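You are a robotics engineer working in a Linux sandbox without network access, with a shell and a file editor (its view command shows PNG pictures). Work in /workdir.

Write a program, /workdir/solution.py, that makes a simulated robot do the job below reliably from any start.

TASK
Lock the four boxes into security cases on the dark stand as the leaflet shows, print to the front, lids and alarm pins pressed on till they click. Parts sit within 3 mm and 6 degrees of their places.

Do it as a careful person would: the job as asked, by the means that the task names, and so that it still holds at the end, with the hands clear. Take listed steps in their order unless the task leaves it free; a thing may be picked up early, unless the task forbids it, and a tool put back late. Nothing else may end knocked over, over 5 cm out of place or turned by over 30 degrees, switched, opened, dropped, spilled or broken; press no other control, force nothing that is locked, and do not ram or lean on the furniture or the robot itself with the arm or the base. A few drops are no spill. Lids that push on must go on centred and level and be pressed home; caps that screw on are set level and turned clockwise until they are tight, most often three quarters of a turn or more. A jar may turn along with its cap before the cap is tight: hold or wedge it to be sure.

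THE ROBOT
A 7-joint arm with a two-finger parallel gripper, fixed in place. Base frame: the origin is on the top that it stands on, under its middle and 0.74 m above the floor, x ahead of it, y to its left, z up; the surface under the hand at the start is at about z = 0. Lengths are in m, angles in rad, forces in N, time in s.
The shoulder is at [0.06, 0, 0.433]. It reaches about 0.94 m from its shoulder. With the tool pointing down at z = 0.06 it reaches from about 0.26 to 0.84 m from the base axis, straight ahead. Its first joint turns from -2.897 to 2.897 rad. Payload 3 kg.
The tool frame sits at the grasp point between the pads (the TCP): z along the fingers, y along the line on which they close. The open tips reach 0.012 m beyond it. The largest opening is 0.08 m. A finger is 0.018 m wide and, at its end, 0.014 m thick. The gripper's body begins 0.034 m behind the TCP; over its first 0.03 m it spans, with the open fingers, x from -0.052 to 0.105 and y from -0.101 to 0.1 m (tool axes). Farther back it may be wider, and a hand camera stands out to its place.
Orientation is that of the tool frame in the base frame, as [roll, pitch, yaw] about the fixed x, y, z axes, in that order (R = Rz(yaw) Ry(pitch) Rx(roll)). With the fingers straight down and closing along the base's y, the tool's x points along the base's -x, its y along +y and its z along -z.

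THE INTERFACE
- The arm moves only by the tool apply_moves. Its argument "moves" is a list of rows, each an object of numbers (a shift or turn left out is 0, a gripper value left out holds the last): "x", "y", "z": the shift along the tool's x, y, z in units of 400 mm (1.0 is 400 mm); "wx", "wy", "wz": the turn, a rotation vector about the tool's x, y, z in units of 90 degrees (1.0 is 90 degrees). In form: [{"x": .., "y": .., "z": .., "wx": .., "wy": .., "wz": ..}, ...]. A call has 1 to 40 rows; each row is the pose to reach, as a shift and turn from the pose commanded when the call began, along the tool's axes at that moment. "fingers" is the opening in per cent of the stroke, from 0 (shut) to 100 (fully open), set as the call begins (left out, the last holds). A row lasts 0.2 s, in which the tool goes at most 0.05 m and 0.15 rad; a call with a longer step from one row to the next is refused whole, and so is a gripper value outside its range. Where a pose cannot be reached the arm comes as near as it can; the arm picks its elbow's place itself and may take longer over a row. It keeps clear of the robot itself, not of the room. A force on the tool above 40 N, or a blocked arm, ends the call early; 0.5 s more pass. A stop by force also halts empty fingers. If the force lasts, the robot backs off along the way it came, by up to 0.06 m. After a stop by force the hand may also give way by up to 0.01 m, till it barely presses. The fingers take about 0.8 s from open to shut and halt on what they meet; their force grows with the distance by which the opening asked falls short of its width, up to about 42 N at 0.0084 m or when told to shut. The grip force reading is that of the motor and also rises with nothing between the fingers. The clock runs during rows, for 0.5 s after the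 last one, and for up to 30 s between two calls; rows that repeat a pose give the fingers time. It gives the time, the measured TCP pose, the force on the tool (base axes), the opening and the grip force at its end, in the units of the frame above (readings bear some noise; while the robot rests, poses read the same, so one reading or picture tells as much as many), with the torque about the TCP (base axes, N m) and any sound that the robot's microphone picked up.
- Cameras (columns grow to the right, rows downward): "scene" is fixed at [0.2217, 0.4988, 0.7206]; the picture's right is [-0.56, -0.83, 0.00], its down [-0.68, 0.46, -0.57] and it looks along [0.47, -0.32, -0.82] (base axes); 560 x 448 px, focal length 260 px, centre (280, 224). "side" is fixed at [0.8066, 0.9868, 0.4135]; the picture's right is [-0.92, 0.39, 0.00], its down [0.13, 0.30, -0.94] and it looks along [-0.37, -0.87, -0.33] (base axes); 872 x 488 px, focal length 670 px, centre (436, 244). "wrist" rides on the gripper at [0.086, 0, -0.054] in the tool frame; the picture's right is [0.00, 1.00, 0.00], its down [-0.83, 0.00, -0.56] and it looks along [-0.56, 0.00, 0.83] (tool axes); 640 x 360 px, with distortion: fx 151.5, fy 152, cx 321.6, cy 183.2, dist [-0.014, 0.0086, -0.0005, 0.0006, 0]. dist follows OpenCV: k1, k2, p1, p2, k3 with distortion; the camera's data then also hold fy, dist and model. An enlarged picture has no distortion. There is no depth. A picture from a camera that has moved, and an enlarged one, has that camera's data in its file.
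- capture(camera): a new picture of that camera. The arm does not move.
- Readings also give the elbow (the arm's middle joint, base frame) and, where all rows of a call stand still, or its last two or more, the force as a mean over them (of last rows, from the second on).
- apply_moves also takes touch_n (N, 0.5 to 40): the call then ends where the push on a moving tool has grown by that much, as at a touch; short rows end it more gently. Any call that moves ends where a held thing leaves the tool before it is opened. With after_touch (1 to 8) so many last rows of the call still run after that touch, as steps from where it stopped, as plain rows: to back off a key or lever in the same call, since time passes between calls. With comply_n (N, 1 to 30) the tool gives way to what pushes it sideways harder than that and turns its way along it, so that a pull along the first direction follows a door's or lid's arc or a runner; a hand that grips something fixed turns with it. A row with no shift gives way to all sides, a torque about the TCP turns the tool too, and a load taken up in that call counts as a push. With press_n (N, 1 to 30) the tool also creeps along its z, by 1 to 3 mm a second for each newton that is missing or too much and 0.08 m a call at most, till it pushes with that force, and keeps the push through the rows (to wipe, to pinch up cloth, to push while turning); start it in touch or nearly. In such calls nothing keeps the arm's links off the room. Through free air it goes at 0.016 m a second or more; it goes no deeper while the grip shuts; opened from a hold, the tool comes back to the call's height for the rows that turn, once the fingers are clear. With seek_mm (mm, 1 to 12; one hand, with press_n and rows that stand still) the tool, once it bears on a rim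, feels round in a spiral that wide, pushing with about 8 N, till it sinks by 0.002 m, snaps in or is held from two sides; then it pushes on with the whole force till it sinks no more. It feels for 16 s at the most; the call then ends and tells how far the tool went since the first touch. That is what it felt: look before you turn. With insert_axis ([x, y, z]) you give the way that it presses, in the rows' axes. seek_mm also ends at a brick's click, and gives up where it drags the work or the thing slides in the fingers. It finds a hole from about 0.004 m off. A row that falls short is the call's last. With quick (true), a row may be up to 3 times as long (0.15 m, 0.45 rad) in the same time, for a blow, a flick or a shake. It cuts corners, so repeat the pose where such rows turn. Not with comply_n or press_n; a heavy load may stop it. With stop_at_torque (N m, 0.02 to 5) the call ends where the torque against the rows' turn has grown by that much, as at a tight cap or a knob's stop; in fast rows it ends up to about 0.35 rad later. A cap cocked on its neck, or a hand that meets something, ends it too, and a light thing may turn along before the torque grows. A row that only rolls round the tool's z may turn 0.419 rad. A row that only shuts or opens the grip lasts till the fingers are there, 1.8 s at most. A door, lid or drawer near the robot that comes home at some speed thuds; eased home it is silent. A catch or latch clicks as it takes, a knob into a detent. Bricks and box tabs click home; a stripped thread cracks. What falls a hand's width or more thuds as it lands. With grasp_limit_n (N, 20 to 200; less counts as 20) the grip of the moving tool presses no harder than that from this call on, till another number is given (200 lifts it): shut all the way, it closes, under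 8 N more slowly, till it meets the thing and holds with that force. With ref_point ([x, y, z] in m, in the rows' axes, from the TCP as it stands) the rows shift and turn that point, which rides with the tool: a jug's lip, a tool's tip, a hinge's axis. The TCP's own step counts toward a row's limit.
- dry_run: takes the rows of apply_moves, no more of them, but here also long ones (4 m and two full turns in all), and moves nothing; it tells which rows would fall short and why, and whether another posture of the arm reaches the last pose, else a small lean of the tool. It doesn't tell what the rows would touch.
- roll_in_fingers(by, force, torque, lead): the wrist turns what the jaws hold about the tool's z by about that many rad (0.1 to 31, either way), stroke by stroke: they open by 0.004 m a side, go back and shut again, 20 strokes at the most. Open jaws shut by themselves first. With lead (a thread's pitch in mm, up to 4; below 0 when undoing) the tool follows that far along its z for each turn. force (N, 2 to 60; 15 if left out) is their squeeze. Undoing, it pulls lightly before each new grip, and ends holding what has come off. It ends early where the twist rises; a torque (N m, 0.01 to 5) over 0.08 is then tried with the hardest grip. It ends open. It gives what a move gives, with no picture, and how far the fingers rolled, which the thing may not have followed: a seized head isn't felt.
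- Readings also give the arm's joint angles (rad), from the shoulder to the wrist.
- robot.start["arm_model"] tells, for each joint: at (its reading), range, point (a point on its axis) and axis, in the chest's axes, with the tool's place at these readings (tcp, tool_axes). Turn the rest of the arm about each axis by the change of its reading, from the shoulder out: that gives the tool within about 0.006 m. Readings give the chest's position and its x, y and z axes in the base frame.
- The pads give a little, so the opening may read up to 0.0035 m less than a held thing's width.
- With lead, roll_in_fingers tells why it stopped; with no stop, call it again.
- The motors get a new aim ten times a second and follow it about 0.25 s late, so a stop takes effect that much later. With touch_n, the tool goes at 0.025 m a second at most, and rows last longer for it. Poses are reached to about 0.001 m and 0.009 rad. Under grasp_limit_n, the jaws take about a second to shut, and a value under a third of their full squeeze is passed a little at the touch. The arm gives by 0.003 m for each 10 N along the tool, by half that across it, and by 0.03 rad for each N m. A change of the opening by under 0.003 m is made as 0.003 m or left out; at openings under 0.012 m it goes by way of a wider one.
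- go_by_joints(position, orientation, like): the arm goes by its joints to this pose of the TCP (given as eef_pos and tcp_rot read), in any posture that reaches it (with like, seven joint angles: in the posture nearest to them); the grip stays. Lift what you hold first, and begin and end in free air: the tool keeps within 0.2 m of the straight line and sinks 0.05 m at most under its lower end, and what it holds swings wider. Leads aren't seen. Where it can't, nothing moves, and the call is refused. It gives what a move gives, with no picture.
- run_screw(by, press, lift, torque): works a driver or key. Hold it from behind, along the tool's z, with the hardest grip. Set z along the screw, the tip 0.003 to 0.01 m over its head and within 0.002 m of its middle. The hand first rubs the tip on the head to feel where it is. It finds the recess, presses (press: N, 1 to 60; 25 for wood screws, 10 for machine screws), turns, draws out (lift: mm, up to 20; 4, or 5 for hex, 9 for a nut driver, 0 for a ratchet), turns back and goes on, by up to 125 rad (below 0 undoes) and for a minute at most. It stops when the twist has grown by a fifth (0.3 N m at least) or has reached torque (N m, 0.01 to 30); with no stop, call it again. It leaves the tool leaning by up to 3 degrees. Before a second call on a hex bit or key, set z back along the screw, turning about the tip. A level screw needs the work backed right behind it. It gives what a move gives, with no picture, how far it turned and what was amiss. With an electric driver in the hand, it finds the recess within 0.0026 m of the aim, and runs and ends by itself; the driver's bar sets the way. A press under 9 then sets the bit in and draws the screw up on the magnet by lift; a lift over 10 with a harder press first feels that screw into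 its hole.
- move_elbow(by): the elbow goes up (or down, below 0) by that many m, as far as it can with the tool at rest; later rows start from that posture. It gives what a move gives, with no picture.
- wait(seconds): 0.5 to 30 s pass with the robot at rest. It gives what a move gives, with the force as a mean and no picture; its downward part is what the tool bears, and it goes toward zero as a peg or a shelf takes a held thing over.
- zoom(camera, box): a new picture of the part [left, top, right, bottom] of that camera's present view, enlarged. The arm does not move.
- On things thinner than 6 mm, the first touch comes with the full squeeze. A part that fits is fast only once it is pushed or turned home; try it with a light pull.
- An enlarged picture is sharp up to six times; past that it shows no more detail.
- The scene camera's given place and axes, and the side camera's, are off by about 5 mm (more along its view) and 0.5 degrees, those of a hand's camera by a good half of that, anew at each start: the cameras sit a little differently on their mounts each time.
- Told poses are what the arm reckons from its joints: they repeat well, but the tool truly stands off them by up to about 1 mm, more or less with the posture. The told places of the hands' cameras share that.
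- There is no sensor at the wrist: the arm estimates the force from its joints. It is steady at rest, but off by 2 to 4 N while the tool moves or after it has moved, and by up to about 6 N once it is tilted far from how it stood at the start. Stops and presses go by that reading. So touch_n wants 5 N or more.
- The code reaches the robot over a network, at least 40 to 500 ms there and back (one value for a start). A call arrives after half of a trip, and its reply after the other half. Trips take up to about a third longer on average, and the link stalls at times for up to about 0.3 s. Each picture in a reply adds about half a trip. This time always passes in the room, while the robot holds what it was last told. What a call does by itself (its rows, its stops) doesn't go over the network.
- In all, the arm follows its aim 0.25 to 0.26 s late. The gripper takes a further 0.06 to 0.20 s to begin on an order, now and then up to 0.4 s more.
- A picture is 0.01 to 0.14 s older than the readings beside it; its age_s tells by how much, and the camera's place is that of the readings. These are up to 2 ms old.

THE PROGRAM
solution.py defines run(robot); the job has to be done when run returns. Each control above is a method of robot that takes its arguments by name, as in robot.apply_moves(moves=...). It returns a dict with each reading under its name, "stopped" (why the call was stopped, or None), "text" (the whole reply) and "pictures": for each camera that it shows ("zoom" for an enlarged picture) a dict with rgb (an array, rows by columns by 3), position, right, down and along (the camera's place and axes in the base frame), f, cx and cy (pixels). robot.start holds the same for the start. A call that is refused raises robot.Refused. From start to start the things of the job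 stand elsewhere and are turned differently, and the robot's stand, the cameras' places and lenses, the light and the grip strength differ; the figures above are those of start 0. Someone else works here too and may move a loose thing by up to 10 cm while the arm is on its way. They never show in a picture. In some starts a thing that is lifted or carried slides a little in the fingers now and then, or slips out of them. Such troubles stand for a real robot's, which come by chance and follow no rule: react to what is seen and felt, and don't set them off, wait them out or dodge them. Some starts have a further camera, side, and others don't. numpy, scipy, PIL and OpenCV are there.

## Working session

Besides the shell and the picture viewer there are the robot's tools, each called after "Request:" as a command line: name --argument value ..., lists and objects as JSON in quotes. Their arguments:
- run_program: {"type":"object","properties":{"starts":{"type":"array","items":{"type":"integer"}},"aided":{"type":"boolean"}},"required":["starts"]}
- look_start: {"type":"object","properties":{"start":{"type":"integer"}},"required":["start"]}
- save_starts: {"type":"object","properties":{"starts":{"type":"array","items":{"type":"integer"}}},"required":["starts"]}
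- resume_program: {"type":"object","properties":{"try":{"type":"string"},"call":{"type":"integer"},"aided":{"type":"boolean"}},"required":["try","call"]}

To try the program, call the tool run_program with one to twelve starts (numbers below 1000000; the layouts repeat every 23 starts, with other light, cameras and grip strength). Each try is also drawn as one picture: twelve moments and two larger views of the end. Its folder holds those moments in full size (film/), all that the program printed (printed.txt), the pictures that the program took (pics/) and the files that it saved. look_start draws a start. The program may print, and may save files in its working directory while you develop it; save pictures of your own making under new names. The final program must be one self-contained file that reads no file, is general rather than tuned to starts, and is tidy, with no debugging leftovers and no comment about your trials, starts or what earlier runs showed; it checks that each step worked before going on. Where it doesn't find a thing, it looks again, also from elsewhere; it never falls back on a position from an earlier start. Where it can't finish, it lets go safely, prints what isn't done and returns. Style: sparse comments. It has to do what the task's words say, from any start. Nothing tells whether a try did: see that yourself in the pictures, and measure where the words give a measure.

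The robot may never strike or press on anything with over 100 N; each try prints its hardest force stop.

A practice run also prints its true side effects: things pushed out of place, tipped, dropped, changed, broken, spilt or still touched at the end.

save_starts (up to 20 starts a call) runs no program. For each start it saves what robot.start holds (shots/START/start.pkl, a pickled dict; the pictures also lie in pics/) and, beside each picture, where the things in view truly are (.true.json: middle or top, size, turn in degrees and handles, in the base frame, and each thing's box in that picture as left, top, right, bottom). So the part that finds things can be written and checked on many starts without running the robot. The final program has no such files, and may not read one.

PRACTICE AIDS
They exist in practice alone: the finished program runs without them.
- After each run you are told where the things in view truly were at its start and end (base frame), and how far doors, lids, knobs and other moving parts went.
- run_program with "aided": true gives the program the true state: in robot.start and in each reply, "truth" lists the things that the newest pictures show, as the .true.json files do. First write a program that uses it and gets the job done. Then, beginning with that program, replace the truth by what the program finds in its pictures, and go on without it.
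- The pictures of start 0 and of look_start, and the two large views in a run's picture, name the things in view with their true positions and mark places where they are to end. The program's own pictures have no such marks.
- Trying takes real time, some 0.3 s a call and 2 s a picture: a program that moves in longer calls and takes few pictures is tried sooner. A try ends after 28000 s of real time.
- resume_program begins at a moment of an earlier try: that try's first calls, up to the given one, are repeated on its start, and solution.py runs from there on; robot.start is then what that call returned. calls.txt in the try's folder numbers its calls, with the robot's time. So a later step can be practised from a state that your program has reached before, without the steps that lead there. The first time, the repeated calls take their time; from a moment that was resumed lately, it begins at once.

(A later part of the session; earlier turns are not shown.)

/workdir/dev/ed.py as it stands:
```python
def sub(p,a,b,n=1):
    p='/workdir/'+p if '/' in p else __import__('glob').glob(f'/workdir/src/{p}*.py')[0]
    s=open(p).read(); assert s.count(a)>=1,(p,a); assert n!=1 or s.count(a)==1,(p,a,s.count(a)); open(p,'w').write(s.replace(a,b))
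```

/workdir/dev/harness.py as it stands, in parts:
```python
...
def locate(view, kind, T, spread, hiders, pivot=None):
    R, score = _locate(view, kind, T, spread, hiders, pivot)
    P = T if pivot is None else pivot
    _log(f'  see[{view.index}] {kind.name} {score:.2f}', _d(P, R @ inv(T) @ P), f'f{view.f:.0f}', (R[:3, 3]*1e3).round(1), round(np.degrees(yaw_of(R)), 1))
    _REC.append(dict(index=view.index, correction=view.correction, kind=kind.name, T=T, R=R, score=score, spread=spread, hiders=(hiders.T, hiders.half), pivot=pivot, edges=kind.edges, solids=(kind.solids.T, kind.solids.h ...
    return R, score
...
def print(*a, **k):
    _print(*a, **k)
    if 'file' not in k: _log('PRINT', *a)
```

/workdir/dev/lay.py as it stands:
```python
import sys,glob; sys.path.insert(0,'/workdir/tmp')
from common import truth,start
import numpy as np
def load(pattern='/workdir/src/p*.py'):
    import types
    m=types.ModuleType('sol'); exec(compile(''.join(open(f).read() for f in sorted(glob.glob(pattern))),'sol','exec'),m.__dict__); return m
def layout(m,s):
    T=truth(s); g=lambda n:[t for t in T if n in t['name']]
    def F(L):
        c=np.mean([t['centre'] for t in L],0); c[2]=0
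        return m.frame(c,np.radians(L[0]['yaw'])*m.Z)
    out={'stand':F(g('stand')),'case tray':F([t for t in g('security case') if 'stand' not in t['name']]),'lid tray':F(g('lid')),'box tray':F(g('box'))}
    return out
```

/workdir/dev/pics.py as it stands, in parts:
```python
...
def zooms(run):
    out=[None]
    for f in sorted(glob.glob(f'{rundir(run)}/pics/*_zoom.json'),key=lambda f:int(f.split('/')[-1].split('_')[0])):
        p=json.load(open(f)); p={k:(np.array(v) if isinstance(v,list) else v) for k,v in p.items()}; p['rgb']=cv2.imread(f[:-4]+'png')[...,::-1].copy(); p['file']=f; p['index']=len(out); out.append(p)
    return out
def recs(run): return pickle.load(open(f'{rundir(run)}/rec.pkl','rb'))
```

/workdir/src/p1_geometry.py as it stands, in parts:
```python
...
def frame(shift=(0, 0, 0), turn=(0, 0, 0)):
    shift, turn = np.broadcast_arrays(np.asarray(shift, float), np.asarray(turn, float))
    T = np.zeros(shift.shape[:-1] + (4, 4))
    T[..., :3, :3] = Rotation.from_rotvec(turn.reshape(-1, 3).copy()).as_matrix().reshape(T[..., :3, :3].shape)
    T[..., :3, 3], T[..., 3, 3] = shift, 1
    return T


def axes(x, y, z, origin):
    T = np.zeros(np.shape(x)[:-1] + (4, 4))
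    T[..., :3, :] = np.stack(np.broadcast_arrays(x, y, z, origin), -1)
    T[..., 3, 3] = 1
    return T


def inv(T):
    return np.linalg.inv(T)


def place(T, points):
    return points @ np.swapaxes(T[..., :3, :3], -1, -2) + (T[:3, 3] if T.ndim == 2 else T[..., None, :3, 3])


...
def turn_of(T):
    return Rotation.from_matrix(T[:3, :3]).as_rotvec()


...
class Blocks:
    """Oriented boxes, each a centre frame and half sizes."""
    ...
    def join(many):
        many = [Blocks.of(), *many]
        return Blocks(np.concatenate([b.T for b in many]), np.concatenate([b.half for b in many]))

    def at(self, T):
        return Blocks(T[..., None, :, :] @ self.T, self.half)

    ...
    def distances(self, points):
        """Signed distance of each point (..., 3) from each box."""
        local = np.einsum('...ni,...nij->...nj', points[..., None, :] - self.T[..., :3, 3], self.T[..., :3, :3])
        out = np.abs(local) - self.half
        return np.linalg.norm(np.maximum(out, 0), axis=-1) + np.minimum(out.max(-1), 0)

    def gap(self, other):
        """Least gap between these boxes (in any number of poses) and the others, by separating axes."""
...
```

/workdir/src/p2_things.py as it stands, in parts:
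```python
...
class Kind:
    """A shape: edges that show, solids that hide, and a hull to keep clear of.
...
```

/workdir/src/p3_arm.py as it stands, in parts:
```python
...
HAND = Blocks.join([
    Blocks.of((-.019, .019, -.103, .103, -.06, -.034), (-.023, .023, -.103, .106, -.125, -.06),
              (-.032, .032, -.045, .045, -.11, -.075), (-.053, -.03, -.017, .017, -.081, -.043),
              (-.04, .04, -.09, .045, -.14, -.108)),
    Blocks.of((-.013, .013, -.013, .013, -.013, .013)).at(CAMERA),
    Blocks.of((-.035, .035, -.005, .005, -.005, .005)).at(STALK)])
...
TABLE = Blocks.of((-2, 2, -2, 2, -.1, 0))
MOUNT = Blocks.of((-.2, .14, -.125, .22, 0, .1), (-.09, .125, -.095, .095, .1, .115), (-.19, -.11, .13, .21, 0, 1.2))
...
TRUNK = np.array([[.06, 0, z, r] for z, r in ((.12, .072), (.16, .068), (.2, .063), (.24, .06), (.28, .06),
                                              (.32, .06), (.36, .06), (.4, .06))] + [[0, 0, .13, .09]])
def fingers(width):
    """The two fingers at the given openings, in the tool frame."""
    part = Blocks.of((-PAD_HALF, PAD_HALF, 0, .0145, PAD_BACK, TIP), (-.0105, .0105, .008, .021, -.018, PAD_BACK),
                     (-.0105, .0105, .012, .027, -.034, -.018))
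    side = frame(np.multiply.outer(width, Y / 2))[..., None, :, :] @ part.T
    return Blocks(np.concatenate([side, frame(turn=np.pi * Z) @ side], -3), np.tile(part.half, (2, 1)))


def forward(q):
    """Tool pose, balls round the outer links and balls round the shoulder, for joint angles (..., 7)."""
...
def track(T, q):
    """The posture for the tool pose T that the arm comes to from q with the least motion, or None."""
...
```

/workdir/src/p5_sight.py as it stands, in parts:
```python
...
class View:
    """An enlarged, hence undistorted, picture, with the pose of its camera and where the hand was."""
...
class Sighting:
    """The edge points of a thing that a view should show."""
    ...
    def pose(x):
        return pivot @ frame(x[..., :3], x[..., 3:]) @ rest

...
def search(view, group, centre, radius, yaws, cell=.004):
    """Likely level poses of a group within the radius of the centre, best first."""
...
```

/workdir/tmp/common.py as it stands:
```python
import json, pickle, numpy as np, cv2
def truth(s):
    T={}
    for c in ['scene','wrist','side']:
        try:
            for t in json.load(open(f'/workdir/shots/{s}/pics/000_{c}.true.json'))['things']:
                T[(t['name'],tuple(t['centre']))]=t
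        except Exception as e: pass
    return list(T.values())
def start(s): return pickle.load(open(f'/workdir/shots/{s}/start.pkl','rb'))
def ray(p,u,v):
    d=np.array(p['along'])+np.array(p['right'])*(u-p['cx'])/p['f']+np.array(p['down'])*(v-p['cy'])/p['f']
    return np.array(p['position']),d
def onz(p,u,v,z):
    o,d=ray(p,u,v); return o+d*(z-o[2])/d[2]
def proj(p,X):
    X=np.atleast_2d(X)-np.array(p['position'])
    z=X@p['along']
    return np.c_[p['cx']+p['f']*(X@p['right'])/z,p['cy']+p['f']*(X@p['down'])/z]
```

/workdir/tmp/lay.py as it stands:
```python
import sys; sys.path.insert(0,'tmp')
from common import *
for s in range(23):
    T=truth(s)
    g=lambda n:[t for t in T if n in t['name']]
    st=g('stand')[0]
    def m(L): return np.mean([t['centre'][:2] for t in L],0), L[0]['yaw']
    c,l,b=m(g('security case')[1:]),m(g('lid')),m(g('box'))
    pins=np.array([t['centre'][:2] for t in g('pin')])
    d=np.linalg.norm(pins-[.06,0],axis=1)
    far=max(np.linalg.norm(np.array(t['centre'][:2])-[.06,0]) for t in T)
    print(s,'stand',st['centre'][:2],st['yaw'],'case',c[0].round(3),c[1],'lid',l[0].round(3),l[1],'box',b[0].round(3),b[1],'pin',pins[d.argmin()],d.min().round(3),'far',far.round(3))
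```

View /workdir/tmp/a.png

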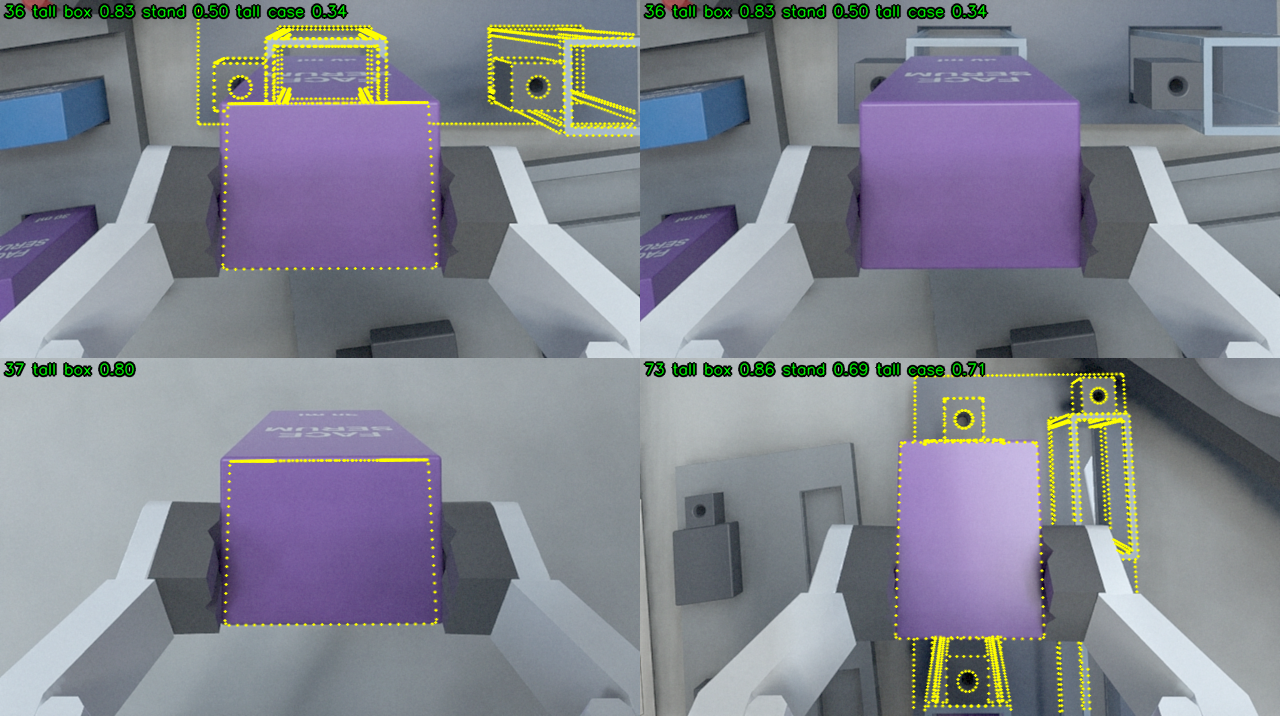

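Request:
resume_program --try "012_start12" --call 2

```text
start 12: the program ran to its end; ended at 288 s after 427 calls; force stops 0; side effects: none; picture: runs/013_start12/film.png
truly, at the start (base frame, m): security case stand middle [0.422, -0.202, 0.013], turned 163.0 degrees; tall security case middle [0.769, -0.29, 0.055], turned 180.0 degrees; face serum box middle [0.199, -0.325, 0.049], turned 180.0 degrees; tall security case middle [0.644, -0.29, 0.055], turned 180.0 degrees; face serum box middle [0.099, -0.324, 0.049], turned 180.0 degrees; wide security case middle [0.769, -0.21, 0.039], turned 180.0 degrees; whitening strips box middle [0.199, -0.245, 0.033], turned 180.0 degrees; wide security case middle [0.644, -0.21, 0.039], turned 180.0 degrees; whitening strips box middle [0.099, -0.244, 0.033], turned 180.0 degrees; short case lid middle [0.479, -0.445, 0.016], turned -180.0 degrees; alarm pin middle [0.074, -0.179, 0.03], turned 180.0 degrees; short case lid middle [0.354, -0.445, 0.016], turned -180.0 degrees; alarm pin middle [0.124, -0.179, 0.03], turned 180.0 degrees; long case lid middle [0.479, -0.365, 0.016], turned -180.0 degrees; alarm pin middle [0.174, -0.179, 0.03], turned 180.0 degrees; long case lid middle [0.354, -0.365, 0.016], turned -180.0 degrees
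truly, at the end (base frame, m): security case stand middle [0.422, -0.202, 0.013], turned 163.0 degrees; tall security case middle [0.769, -0.29, 0.055], turned 180.0 degrees; face serum box middle [0.199, -0.325, 0.049], turned 180.0 degrees; tall security case middle [0.644, -0.29, 0.055], turned 180.0 degrees; face serum box middle [0.099, -0.324, 0.049], turned 180.0 degrees; wide security case middle [0.769, -0.21, 0.039], turned 180.0 degrees; whitening strips box middle [0.199, -0.245, 0.033], turned 180.0 degrees; wide security case middle [0.644, -0.21, 0.039], turned 180.0 degrees; whitening strips box middle [0.099, -0.244, 0.033], turned 180.0 degrees; short case lid middle [0.479, -0.445, 0.016], turned -180.0 degrees; alarm pin middle [0.074, -0.179, 0.03], turned 180.0 degrees; short case lid middle [0.354, -0.445, 0.016], turned -180.0 degrees; alarm pin middle [0.124, -0.179, 0.03], turned 180.0 degrees; long case lid middle [0.479, -0.365, 0.016], turned -180.0 degrees; alarm pin middle [0.174, -0.179, 0.03], turned 180.0 degrees; long case lid middle [0.354, -0.365, 0.016], turned -180.0 degrees
would fall short: row 18, 19, 20, 21, 22, 23, 24, 25, 26, 27, 28, 29, 30, 31, 32, 33, 34, 35, 36, 37, 38, 39, 40 (row 18: joint 4 at its end (1 is at the shoulder); short by 0.01 m and 0.0 rad; no clear posture reaches the last pose from here)
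would fall short: row 20, 21, 22, 23, 24, 25, 26, 27, 28, 29, 30, 31, 32, 33, 34, 35, 36, 37, 38, 39, 40 (row 20: the arm would meet the robot's body; short by 0.009 m and 0.0 rad; no clear posture reaches the last pose from here)
{'stopped': <class 'NoneType'>, 'text': <class 'str'>, 'would fall short': <class 'str'>, 'pictures': <class 'dict'>}
```

```bash
cd /workdir/dev; cat > t12.py <<'E'
from lay import *
import pickle,re
m=load(); np.set_printoptions(precision=2,suppress=True,linewidth=200)
D=pickle.load(open('/workdir/runs/013_start12/probe.pkl','rb')); rows=[]
for q,T,w,way,text in D:
    q,T,way=map(np.array,(q,T,way)); g=re.search(r'\(row (\d+): ([^;]*); short by ([\d.]+) m',text)
    if not g: k,why,short=41,'ok',0
    else: k,why,short=int(g[1]),g[2],float(g[3])
    f=min(k,40)/40-short/np.linalg.norm(way); ok=True
    for s in np.linspace(0,f,12):
        P=m.frame(s*way)@T; r=m.track(P,q)
        if r is None: ok=False; break
        q=r
    if not ok: continue
    _,outer,inner=m.forward(q); trunk=np.concatenate([m.TRUNK,inner])
    links=(np.linalg.norm(outer[:9,None,:3]-trunk[:,:3],axis=-1)-outer[:9,None,3]-trunk[:,3])
    hand=m.HAND.distances(m.place(m.inv(P),trunk[:,:3]))-trunk[:,3:]
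    fing=m.fingers(w).distances(m.place(m.inv(P),trunk[:,:3]))-trunk[:,3:]
    hm=np.array([[m.Blocks(m.HAND.T[i:i+1],m.HAND.half[i:i+1]).at(P).gap(m.Blocks(m.MOUNT.T[j:j+1],m.MOUNT.half[j:j+1])) for j in (0,1)] for i in range(7)])
    fm=np.array([m.fingers(w).at(P).gap(m.Blocks(m.MOUNT.T[j:j+1],m.MOUNT.half[j:j+1])) for j in (0,1)])
    lm=m.MOUNT.distances(outer[:,:3])-outer[:,3:]
    G=dict(links=links,hand=hand,fing=fing,hm=hm,fm=fm,lm=lm); key=min(G,key=lambda k:G[k].min())
    rows.append((why[:22],key,np.unravel_index(G[key].argmin(),G[key].shape),round(G[key].min()*1e3),{k:round(v.min()*1e3) for k,v in G.items()},q))
from collections import defaultdict
S=defaultdict(list)
for r in rows: S[(r[0] if 'joint' not in r[0] else 'joint',r[1],tuple(map(int,r[2])))].append(r[3])
for k in sorted(S): 
    if k[0]!='joint' or min(S[k])<12: print(k,sorted(S[k]))
print(len(rows),len(D))
E
python3 t12.py | cut -c1-220
```

```text
('joint', 'fm', (1,)) [10]
('ok', 'fm', (0,)) [3, 10, 24]
('ok', 'hand', (4, 0)) [36]
('ok', 'hand', (4, 5)) [41]
('ok', 'lm', (9, 2)) [29]
('the arm would meet the', 'fing', (4, 3)) [20]
('the arm would meet the', 'fm', (0,)) [1, 4, 4, 5, 5, 6, 7, 7, 7, 8, 8, 8, 8, 8, 9, 10, 16]
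('the arm would meet the', 'fm', (1,)) [0, 0, 7, 9]
('the arm would meet the', 'hand', (1, 0)) [24]
('the arm would meet the', 'hand', (2, 0)) [19, 20, 26]
('the arm would meet the', 'hand', (3, 0)) [11, 13, 14, 18]
('the arm would meet the', 'hand', (3, 1)) [9, 11, 15, 17, 20, 21]
('the arm would meet the', 'hand', (4, 0)) [7, 9, 16, 16]
('the arm would meet the', 'hand', (4, 1)) [10]
('the arm would meet the', 'hand', (5, 0)) [23]
('the arm would meet the', 'hand', (6, 0)) [10, 10]
('the arm would meet the', 'hand', (10, 5)) [-23, -23, -22, -21, -20, -19, -17, -7, -5, -3, 0, 0, 1, 35]
('the arm would meet the', 'hand', (11, 1)) [-8, -5, -3, 3, 5]
('the arm would meet the', 'hand', (11, 5)) [35]
('the arm would meet the', 'hm', (0, 0)) [0, 0, 1, 1, 1, 5, 6, 6, 7]
('the arm would meet the', 'hm', (0, 1)) [1]
('the arm would meet the', 'hm', (5, 0)) [23]
('the arm would meet the', 'links', (2, 9)) [4, 6, 6, 14, 15, 18, 23, 23, 26, 27, 35, 36]
('the arm would meet the', 'links', (2, 10)) [13, 15, 15, 15, 16, 16, 16, 16, 16, 16, 16, 17, 17, 17, 21, 22, 23, 23, 23, 23, 23, 23, 23, 24, 24, 24, 24, 25]
('the arm would meet the', 'links', (6, 10)) [-1]
145 364
```

```bash
cd /workdir/dev; cat > t13.py <<'E'
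from lay import *
m=load(); np.set_printoptions(precision=2,suppress=True,linewidth=200)
def gaps(q,w):
    P,outer,inner=m.forward(q); trunk=np.concatenate([m.TRUNK,inner])
    links=(np.linalg.norm(outer[:9,None,:3]-trunk[:,:3],axis=-1)-outer[:9,None,3]-trunk[:,3])
    hand=m.HAND.distances(m.place(m.inv(P),trunk[:,:3]))-trunk[:,3:]
    fing=m.fingers(w).distances(m.place(m.inv(P),trunk[:,:3]))-trunk[:,3:]
    G=dict(links=links,hand=hand,fing=fing,hm=m.HAND.at(P).gap(m.MOUNT)[None],fm=m.fingers(w).at(P).gap(m.MOUNT)[None])
    print((P[:3,3]*1e3).round(),P[:3,2],{k:(round(v.min()*1e3),tuple(map(int,np.unravel_index(v.argmin(),v.shape)))) for k,v in G.items()})
for q,p,w in (([-0.3,0.2,-0.3,2.9,0.1,0.9,-0.1],(.177,-.077,.1046),.031),([-0.3,0.3,0.4,2.8,2.7,-0.6,0.2],(.165,-.052,.19),.017)):
    q=np.array(q); T=m.forward(q)[0]; T[:3,3]=p; 
    r=m.track(T,q); gaps(r if r is not None else q,w)
    if w<.02:
        T=m.frame((.0198,-.0584,-.01))@T; T[:3,:3]=m.frame(turn=(.0934,-.0627,.2577))[:3,:3]@T[:3,:3]; r=m.track(T,q); print(r); gaps(r,w)
E
python3 t13.py; grep -h "would meet" ../runs/*/log.txt | wc -l
```

```text
[177. -77. 105.] [-0.6   0.45 -0.66] {'links': (128, (0, 5)), 'hand': (48, (2, 5)), 'fing': (54, (0, 3)), 'hm': (38, (0,)), 'fm': (8, (0,))}
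[165. -52. 190.] [-0.44 -0.18 -0.88] {'links': (68, (8, 5)), 'hand': (21, (3, 0)), 'fing': (26, (1, 3)), 'hm': (99, (0,)), 'fm': (69, (0,))}
[-0.57  0.29  0.47  2.85  2.34 -0.51  0.08]
[ 185. -110.  180.] [-0.34 -0.2  -0.92] {'links': (88, (8, 5)), 'hand': (10, (2, 0)), 'fing': (69, (2, 5)), 'hm': (94, (0,)), 'fm': (68, (0,))}
16
```

```bash
cd /workdir/dev; python3 - <<'E'
from ed import sub
sub('p3','''CEILING = ''','''# The arm keeps a little farther from its own plate and trunk than their true size.
PLATE = Blocks(MOUNT.T, MOUNT.half + .01)
CEILING = ''')
sub('p3','''((.12, .072), (.16, .068), (.2, .063), (.24, .06), (.28, .06),
                                              (.32, .06), (.36, .06), (.4, .06))] + [[0, 0, .13, .09]])''','''((.12, .084), (.16, .081), (.2, .076), (.24, .072), (.28, .07),
                                              (.32, .07), (.36, .066), (.4, .06))] + [[0, 0, .13, .1]])''')
sub('p3',"(wrist - .08 * a5 + .085 * a6, .03)","(wrist - .08 * a5 + .085 * a6, .044)")
sub('p3',"hand = HAND.distances(place(inv(T), trunk[..., :3])) - trunk[..., 3:]","hand = Blocks.join([HAND, fingers(.03)]).distances(place(inv(T), trunk[..., :3])) - trunk[..., 3:]")
sub('p8',"Blocks.join([TABLE, MOUNT, CEILING","Blocks.join([TABLE, PLATE, CEILING",2)
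sub('p7',"to_trunk = self.body.distances(place(inv(T), TRUNK[:, :3])) - TRUNK[:, 3:]","to_trunk = self.body.distances(place(inv(T), TRUNK[:, :3])) - TRUNK[:, 3:]")
sub('p5','''    def score(self, T):''','''    def merit(self, T):
        """The length of edge that bears the pose out, less that which does not."""
        return (self.score(T) - .25) * len(self.points) * self.step

    def score(self, T):''')
sub('p5','''    """Best pose of a thing near T and its score; spread bounds the shifts and turns in the pivot's axes."""''','''    """Best pose of a thing near T, its score and its merit; spread bounds the shifts and turns in the pivot's axes."""''')
sub('p5','''        return T, 0
''','''        return T, 0, 0
''')
sub('p5','''            found.append((pose(x), sighting.score(pose(x))))
    return max(found, key=lambda f: f[1], default=(T, 0))''','''            found.append((pose(x), sighting.score(pose(x)), Sighting(view, kind, pose(x), hiders).merit(pose(x))))
    return max(found, key=lambda f: f[2], default=(T, 0, 0))''')
E
cat > t14.py <<'E'
from lay import *; from pics import *
m=load(); np.set_printoptions(precision=1,suppress=True,linewidth=200)
FIRM=(.002,.0006,.002,.004,.004,.004)
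for run in sys.argv[1:]:
    Zs=zooms(run); out=[]
    for r in recs(run):
        if r.get('spread') is None or tuple(r['spread'])!=m.HELD: continue
        v=m.View(Zs[r['index']],r['correction']); kind=m.Kind('',r['edges'],m.Blocks(*r['solids']),rounds=r['rounds']); P=r['pivot']; h=m.Blocks(*r['hiders'])
        d=lambda R:(D:=m.inv(P)@R@m.inv(r['T'])@P,np.r_[D[[0,2],3]*1e3,m.turn_of(D)[1]*1e3])[1]
        a,b=[m.locate(v,kind,r['T'],s,h,P) for s in (FIRM,m.HELD)]
        if abs(d(b[0])[2])>20 or abs(d(r['R'])[2])>20 or b[2]>1.06*a[2] or np.abs(d(a[0])-d(b[0]))[:2].max()>1.2:
            print(run,r['index'],r['kind'],'old',d(r['R']),'firm',d(a[0]),f'{a[1]:.2f} {a[2]:.3f}','wide',d(b[0]),f'{b[1]:.2f} {b[2]:.3f} x{b[2]/max(a[2],1e-3):.2f}',flush=True)
E
(python3 t14.py 012_start9 012_start10 012_start12 012_start13 010_start0 > /tmp/o1 & python3 t14.py 012_start14 012_start16 010_start2 010_start3 010_start7 > /tmp/o2; wait); cat /tmp/o1 /tmp/o2 | cut -c1-170
```

```text
012_start9 36 tall box old [  -2.4    2.7 -192.7] firm [ 0.1  0.3 -0.2] 0.73 0.172 wide [  -2.4    2.7 -192.7] 0.83 0.207 x1.20
012_start9 37 tall box old [-4.   2.  -4.7] firm [-2.4  1.1  0. ] 0.80 0.199 wide [-4.   2.  -4.7] 0.80 0.197 x0.99
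012_start9 56 tall box old [  -2.1    2.3 -193.1] firm [-1.5  0.7 -0.4] 0.32 0.026 wide [  -2.1    2.3 -193.1] 0.87 0.224 x8.59
012_start9 73 tall box old [  0.3   0.2 -70.7] firm [-0.9  1.2  0. ] 0.79 0.089 wide [-1.3  1.5 21.1] 0.75 0.108 x1.22
012_start9 74 tall box old [  0.7  -1.4 106.9] firm [ 0.9 -0.7  0.1] 0.79 0.079 wide [  0.7  -1.4 106.9] 0.91 0.230 x2.91
012_start9 88 tall box old [ 0.3  0.3 14.1] firm [ 0.5 -0.1  0.1] 0.77 0.139 wide [  1.5  -1.6 -47.4] 0.71 0.165 x1.18
012_start9 100 wide lid old [ -1.4   2.5 -42.3] firm [-0.8  0.1  0.3] 0.72 0.210 wide [ -1.4   2.5 -42.3] 0.74 0.215 x1.02
012_start9 103 tall lid old [  1.3  -0.2 -46. ] firm [-0.2  1.  -0.3] 0.70 0.138 wide [-2.2  1.6 75.4] 0.71 0.159 x1.15
012_start10 23 tall case old [ 0.6  5.7 13. ] firm [ 0.4  2.1 -0. ] 0.48 0.349 wide [ 0.6  5.7 13. ] 0.72 0.650 x1.86
012_start10 53 pin old [ -0.8   1.  -33.2] firm [-0.2  0.6  0.1] 0.81 0.044 wide [-0.7  0.9  6.8] 0.84 0.044 x1.00
012_start10 59 pin old [-0.9  1.6 10.8] firm [ 0.1  1.  -0.1] 0.47 0.020 wide [-1.2  1.7 17.7] 0.42 0.020 x1.02
012_start10 62 pin old [-1.5  1.9  1.5] firm [-0.5  1.3  0. ] 0.54 0.033 wide [-1.8  2.  14.1] 0.52 0.034 x1.03
012_start12 32 wide box old [-0.5  1.6 -3. ] firm [-0.3  1.4  0. ] 0.69 0.142 wide [-0.5  1.6 -3. ] 0.72 0.152 x1.07
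012_start12 38 wide lid old [  0.3   0.6 -27.6] firm [-1.   0.7  0.1] 0.64 0.144 wide [  0.4   0.6 -27.7] 0.68 0.155 x1.08
012_start12 44 tall lid old [  0.3   1.2 -31.5] firm [0.  1.  0.1] 0.66 0.135 wide [  0.3   1.2 -31.5] 0.67 0.141 x1.04
012_start12 56 pin old [ 2.4 -0.3 -1.7] firm [0.2 1.2 0.1] 0.82 0.047 wide [ 2.4 -0.3 -1.7] 0.58 0.026 x0.56
012_start12 59 pin old [-1.9  1.6  2.9] firm [-0.5  0.7 -0.1] 0.55 0.035 wide [-1.9  1.6  2.9] 0.58 0.039 x1.11
012_start13 29 wide case old [ 0.1  0.1 -0.7] firm [ 0.   0.1 -0.1] 0.74 0.633 wide [  0.7  -1.6 -39.8] 0.73 0.660 x1.04
012_start13 47 tall box old [ -1.3   4.7 -13.6] firm [-0.2  1.1 -0.5] 0.52 0.096 wide [ -1.3   4.7 -13.6] 0.84 0.209 x2.17
012_start13 53 wide box old [  0.2   1.  -10.3] firm [ 0.   0.9 -0.6] 0.68 0.142 wide [  2.4  -2.2 -71.1] 0.64 0.155 x1.09
012_start13 59 wide lid old [  1.1   6.5 -93.8] firm [-1.   1.9  0.8] 0.24 -0.006 wide [  1.1   6.5 -93.8] 0.68 0.187 x187.48
012_start13 62 wide lid old [  1.    3.7 -62.1] firm [ 0.9  1.3 -0.1] 0.31 0.026 wide [  1.    3.7 -62.1] 0.67 0.184 x7.14
012_start13 96 pin old [-2.   1.7 18. ] firm [-0.9  1.2 -0. ] 0.54 0.025 wide [-2.   1.7 18.2] 0.50 0.027 x1.09
010_start0 11 wide case old [ 0.1  0.6 -1.6] firm [ 0.   0.6 -0.2] 0.74 0.584 wide [-1.   2.9 30.3] 0.70 0.610 x1.04
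010_start0 102 wide box old [ -1.7   5.7 -38.8] firm [-1.4  1.3 -0.4] 0.57 0.097 wide [ -1.7   5.7 -38.8] 0.82 0.181 x1.88
010_start0 120 pin old [-0.9  0.7 15.9] firm [0.  0.2 0. ] 0.69 0.045 wide [-0.9  0.7 15.9] 0.67 0.048 x1.07
012_start14 18 wide lid old [-1.3  0.9 -8.8] firm [-0.5  0.4 -1.2] 0.59 0.146 wide [-1.3  0.9 -8.8] 0.62 0.159 x1.09
012_start14 36 wide box old [ -1.8   1.9 -11. ] firm [-0.6  1.1  0.2] 0.78 0.183 wide [ -1.8   1.9 -10.8] 0.87 0.212 x1.16
012_start14 57 pin old [ 0.4  0.2 -9.3] firm [-0.5  0.6 -0.2] 0.61 0.041 wide [-2.1  1.3 18.3] 0.57 0.036 x0.89
012_start14 60 pin old [-1.2  1.   8.9] firm [-0.3  0.4 -0. ] 0.62 0.043 wide [-1.3  1.  12.3] 0.64 0.048 x1.12
012_start16 11 wide case old [-0.   0.5  6.6] firm [0.1 0.5 0.9] 0.60 0.466 wide [-1.   2.5 46.6] 0.57 0.520 x1.12
012_start16 40 tall box old [ -1.2  -1.3 -18.6] firm [-1.5 -0.1  0.2] 0.83 0.088 wide [ -1.2  -1.3 -18.6] 0.87 0.087 x1.00
012_start16 46 wide box old [-0.2  0.7 -5.5] firm [ 0.   0.5 -0.2] 0.71 0.149 wide [-0.2  0.7 -5.5] 0.74 0.159 x1.07
012_start16 58 tall lid old [  1.2  -1.4 -26.6] firm [ 0.8 -1.4 -0.1] 0.63 0.149 wide [  1.2  -1.4 -26.6] 0.64 0.152 x1.02
012_start16 70 pin old [ -0.2   0.6 -13.4] firm [-0.3  0.6 -0.2] 0.54 0.026 wide [-1.7  1.3  6.6] 0.46 0.025 x0.95
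012_start16 73 pin old [-2.7  2.  44.1] firm [-0.4  0.9 -0.2] 0.60 0.040 wide [-2.7  2.  44.1] 0.59 0.042 x1.04
010_start2 27 wide case old [-0.2  0.2  4.1] firm [-0.2  0.1  0.2] 0.78 0.702 wide [-0.3  1.  25. ] 0.79 0.727 x1.04
010_start2 114 pin old [-1.7  1.2 12.2] firm [-0.8  0.6  0. ] 0.64 0.047 wide [-1.8  1.3 12.4] 0.65 0.051 x1.07
010_start3 21 wide lid old [-1.4  3.5 18.9] firm [-1.5  2.1  0.6] 0.57 0.139 wide [-1.4  3.5 18.9] 0.69 0.195 x1.41
010_start3 69 pin old [-1.1  1.5  8.7] firm [0.3 0.6 0.1] 0.70 0.054 wide [-1.5  1.7 16.9] 0.63 0.047 x0.87
010_start3 75 pin old [-3.3  2.6 -5.4] firm [0.1 0.6 0.1] 0.61 0.048 wide [-3.3  2.6 -5.4] 0.65 0.056 x1.17
010_start7 83 tall box old [-0.5  5.2 21.7] firm [0.4 1.4 0.2] 0.56 0.100 wide [-0.6  5.2 24.7] 0.73 0.164 x1.64
010_start7 92 wide lid old [-0.1  0.6 20.3] firm [0.5 0.7 0.3] 0.76 0.179 wide [-0.1  0.6 20.3] 0.78 0.186 x1.04
010_start7 113 pin old [ -0.5   0.1 -22.1] firm [-0.8  0.1 -0.2] 0.49 0.025 wide [ -0.5   0.1 -22.1] 0.45 0.021 x0.84
```

```bash
cd /workdir && ls && wc -l src/*.py
```

```text
bak
dev
pics
runs
shots
solution.py
src
start0
tmp
  130 src/p1_geometry.py
  171 src/p2_things.py
  131 src/p3_arm.py
   77 src/p4_grips.py
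  178 src/p5_sight.py
  165 src/p6_hunt.py
  170 src/p7_motion.py
  310 src/p8_scene.py
  386 src/p9_job.py
 1718 total
```

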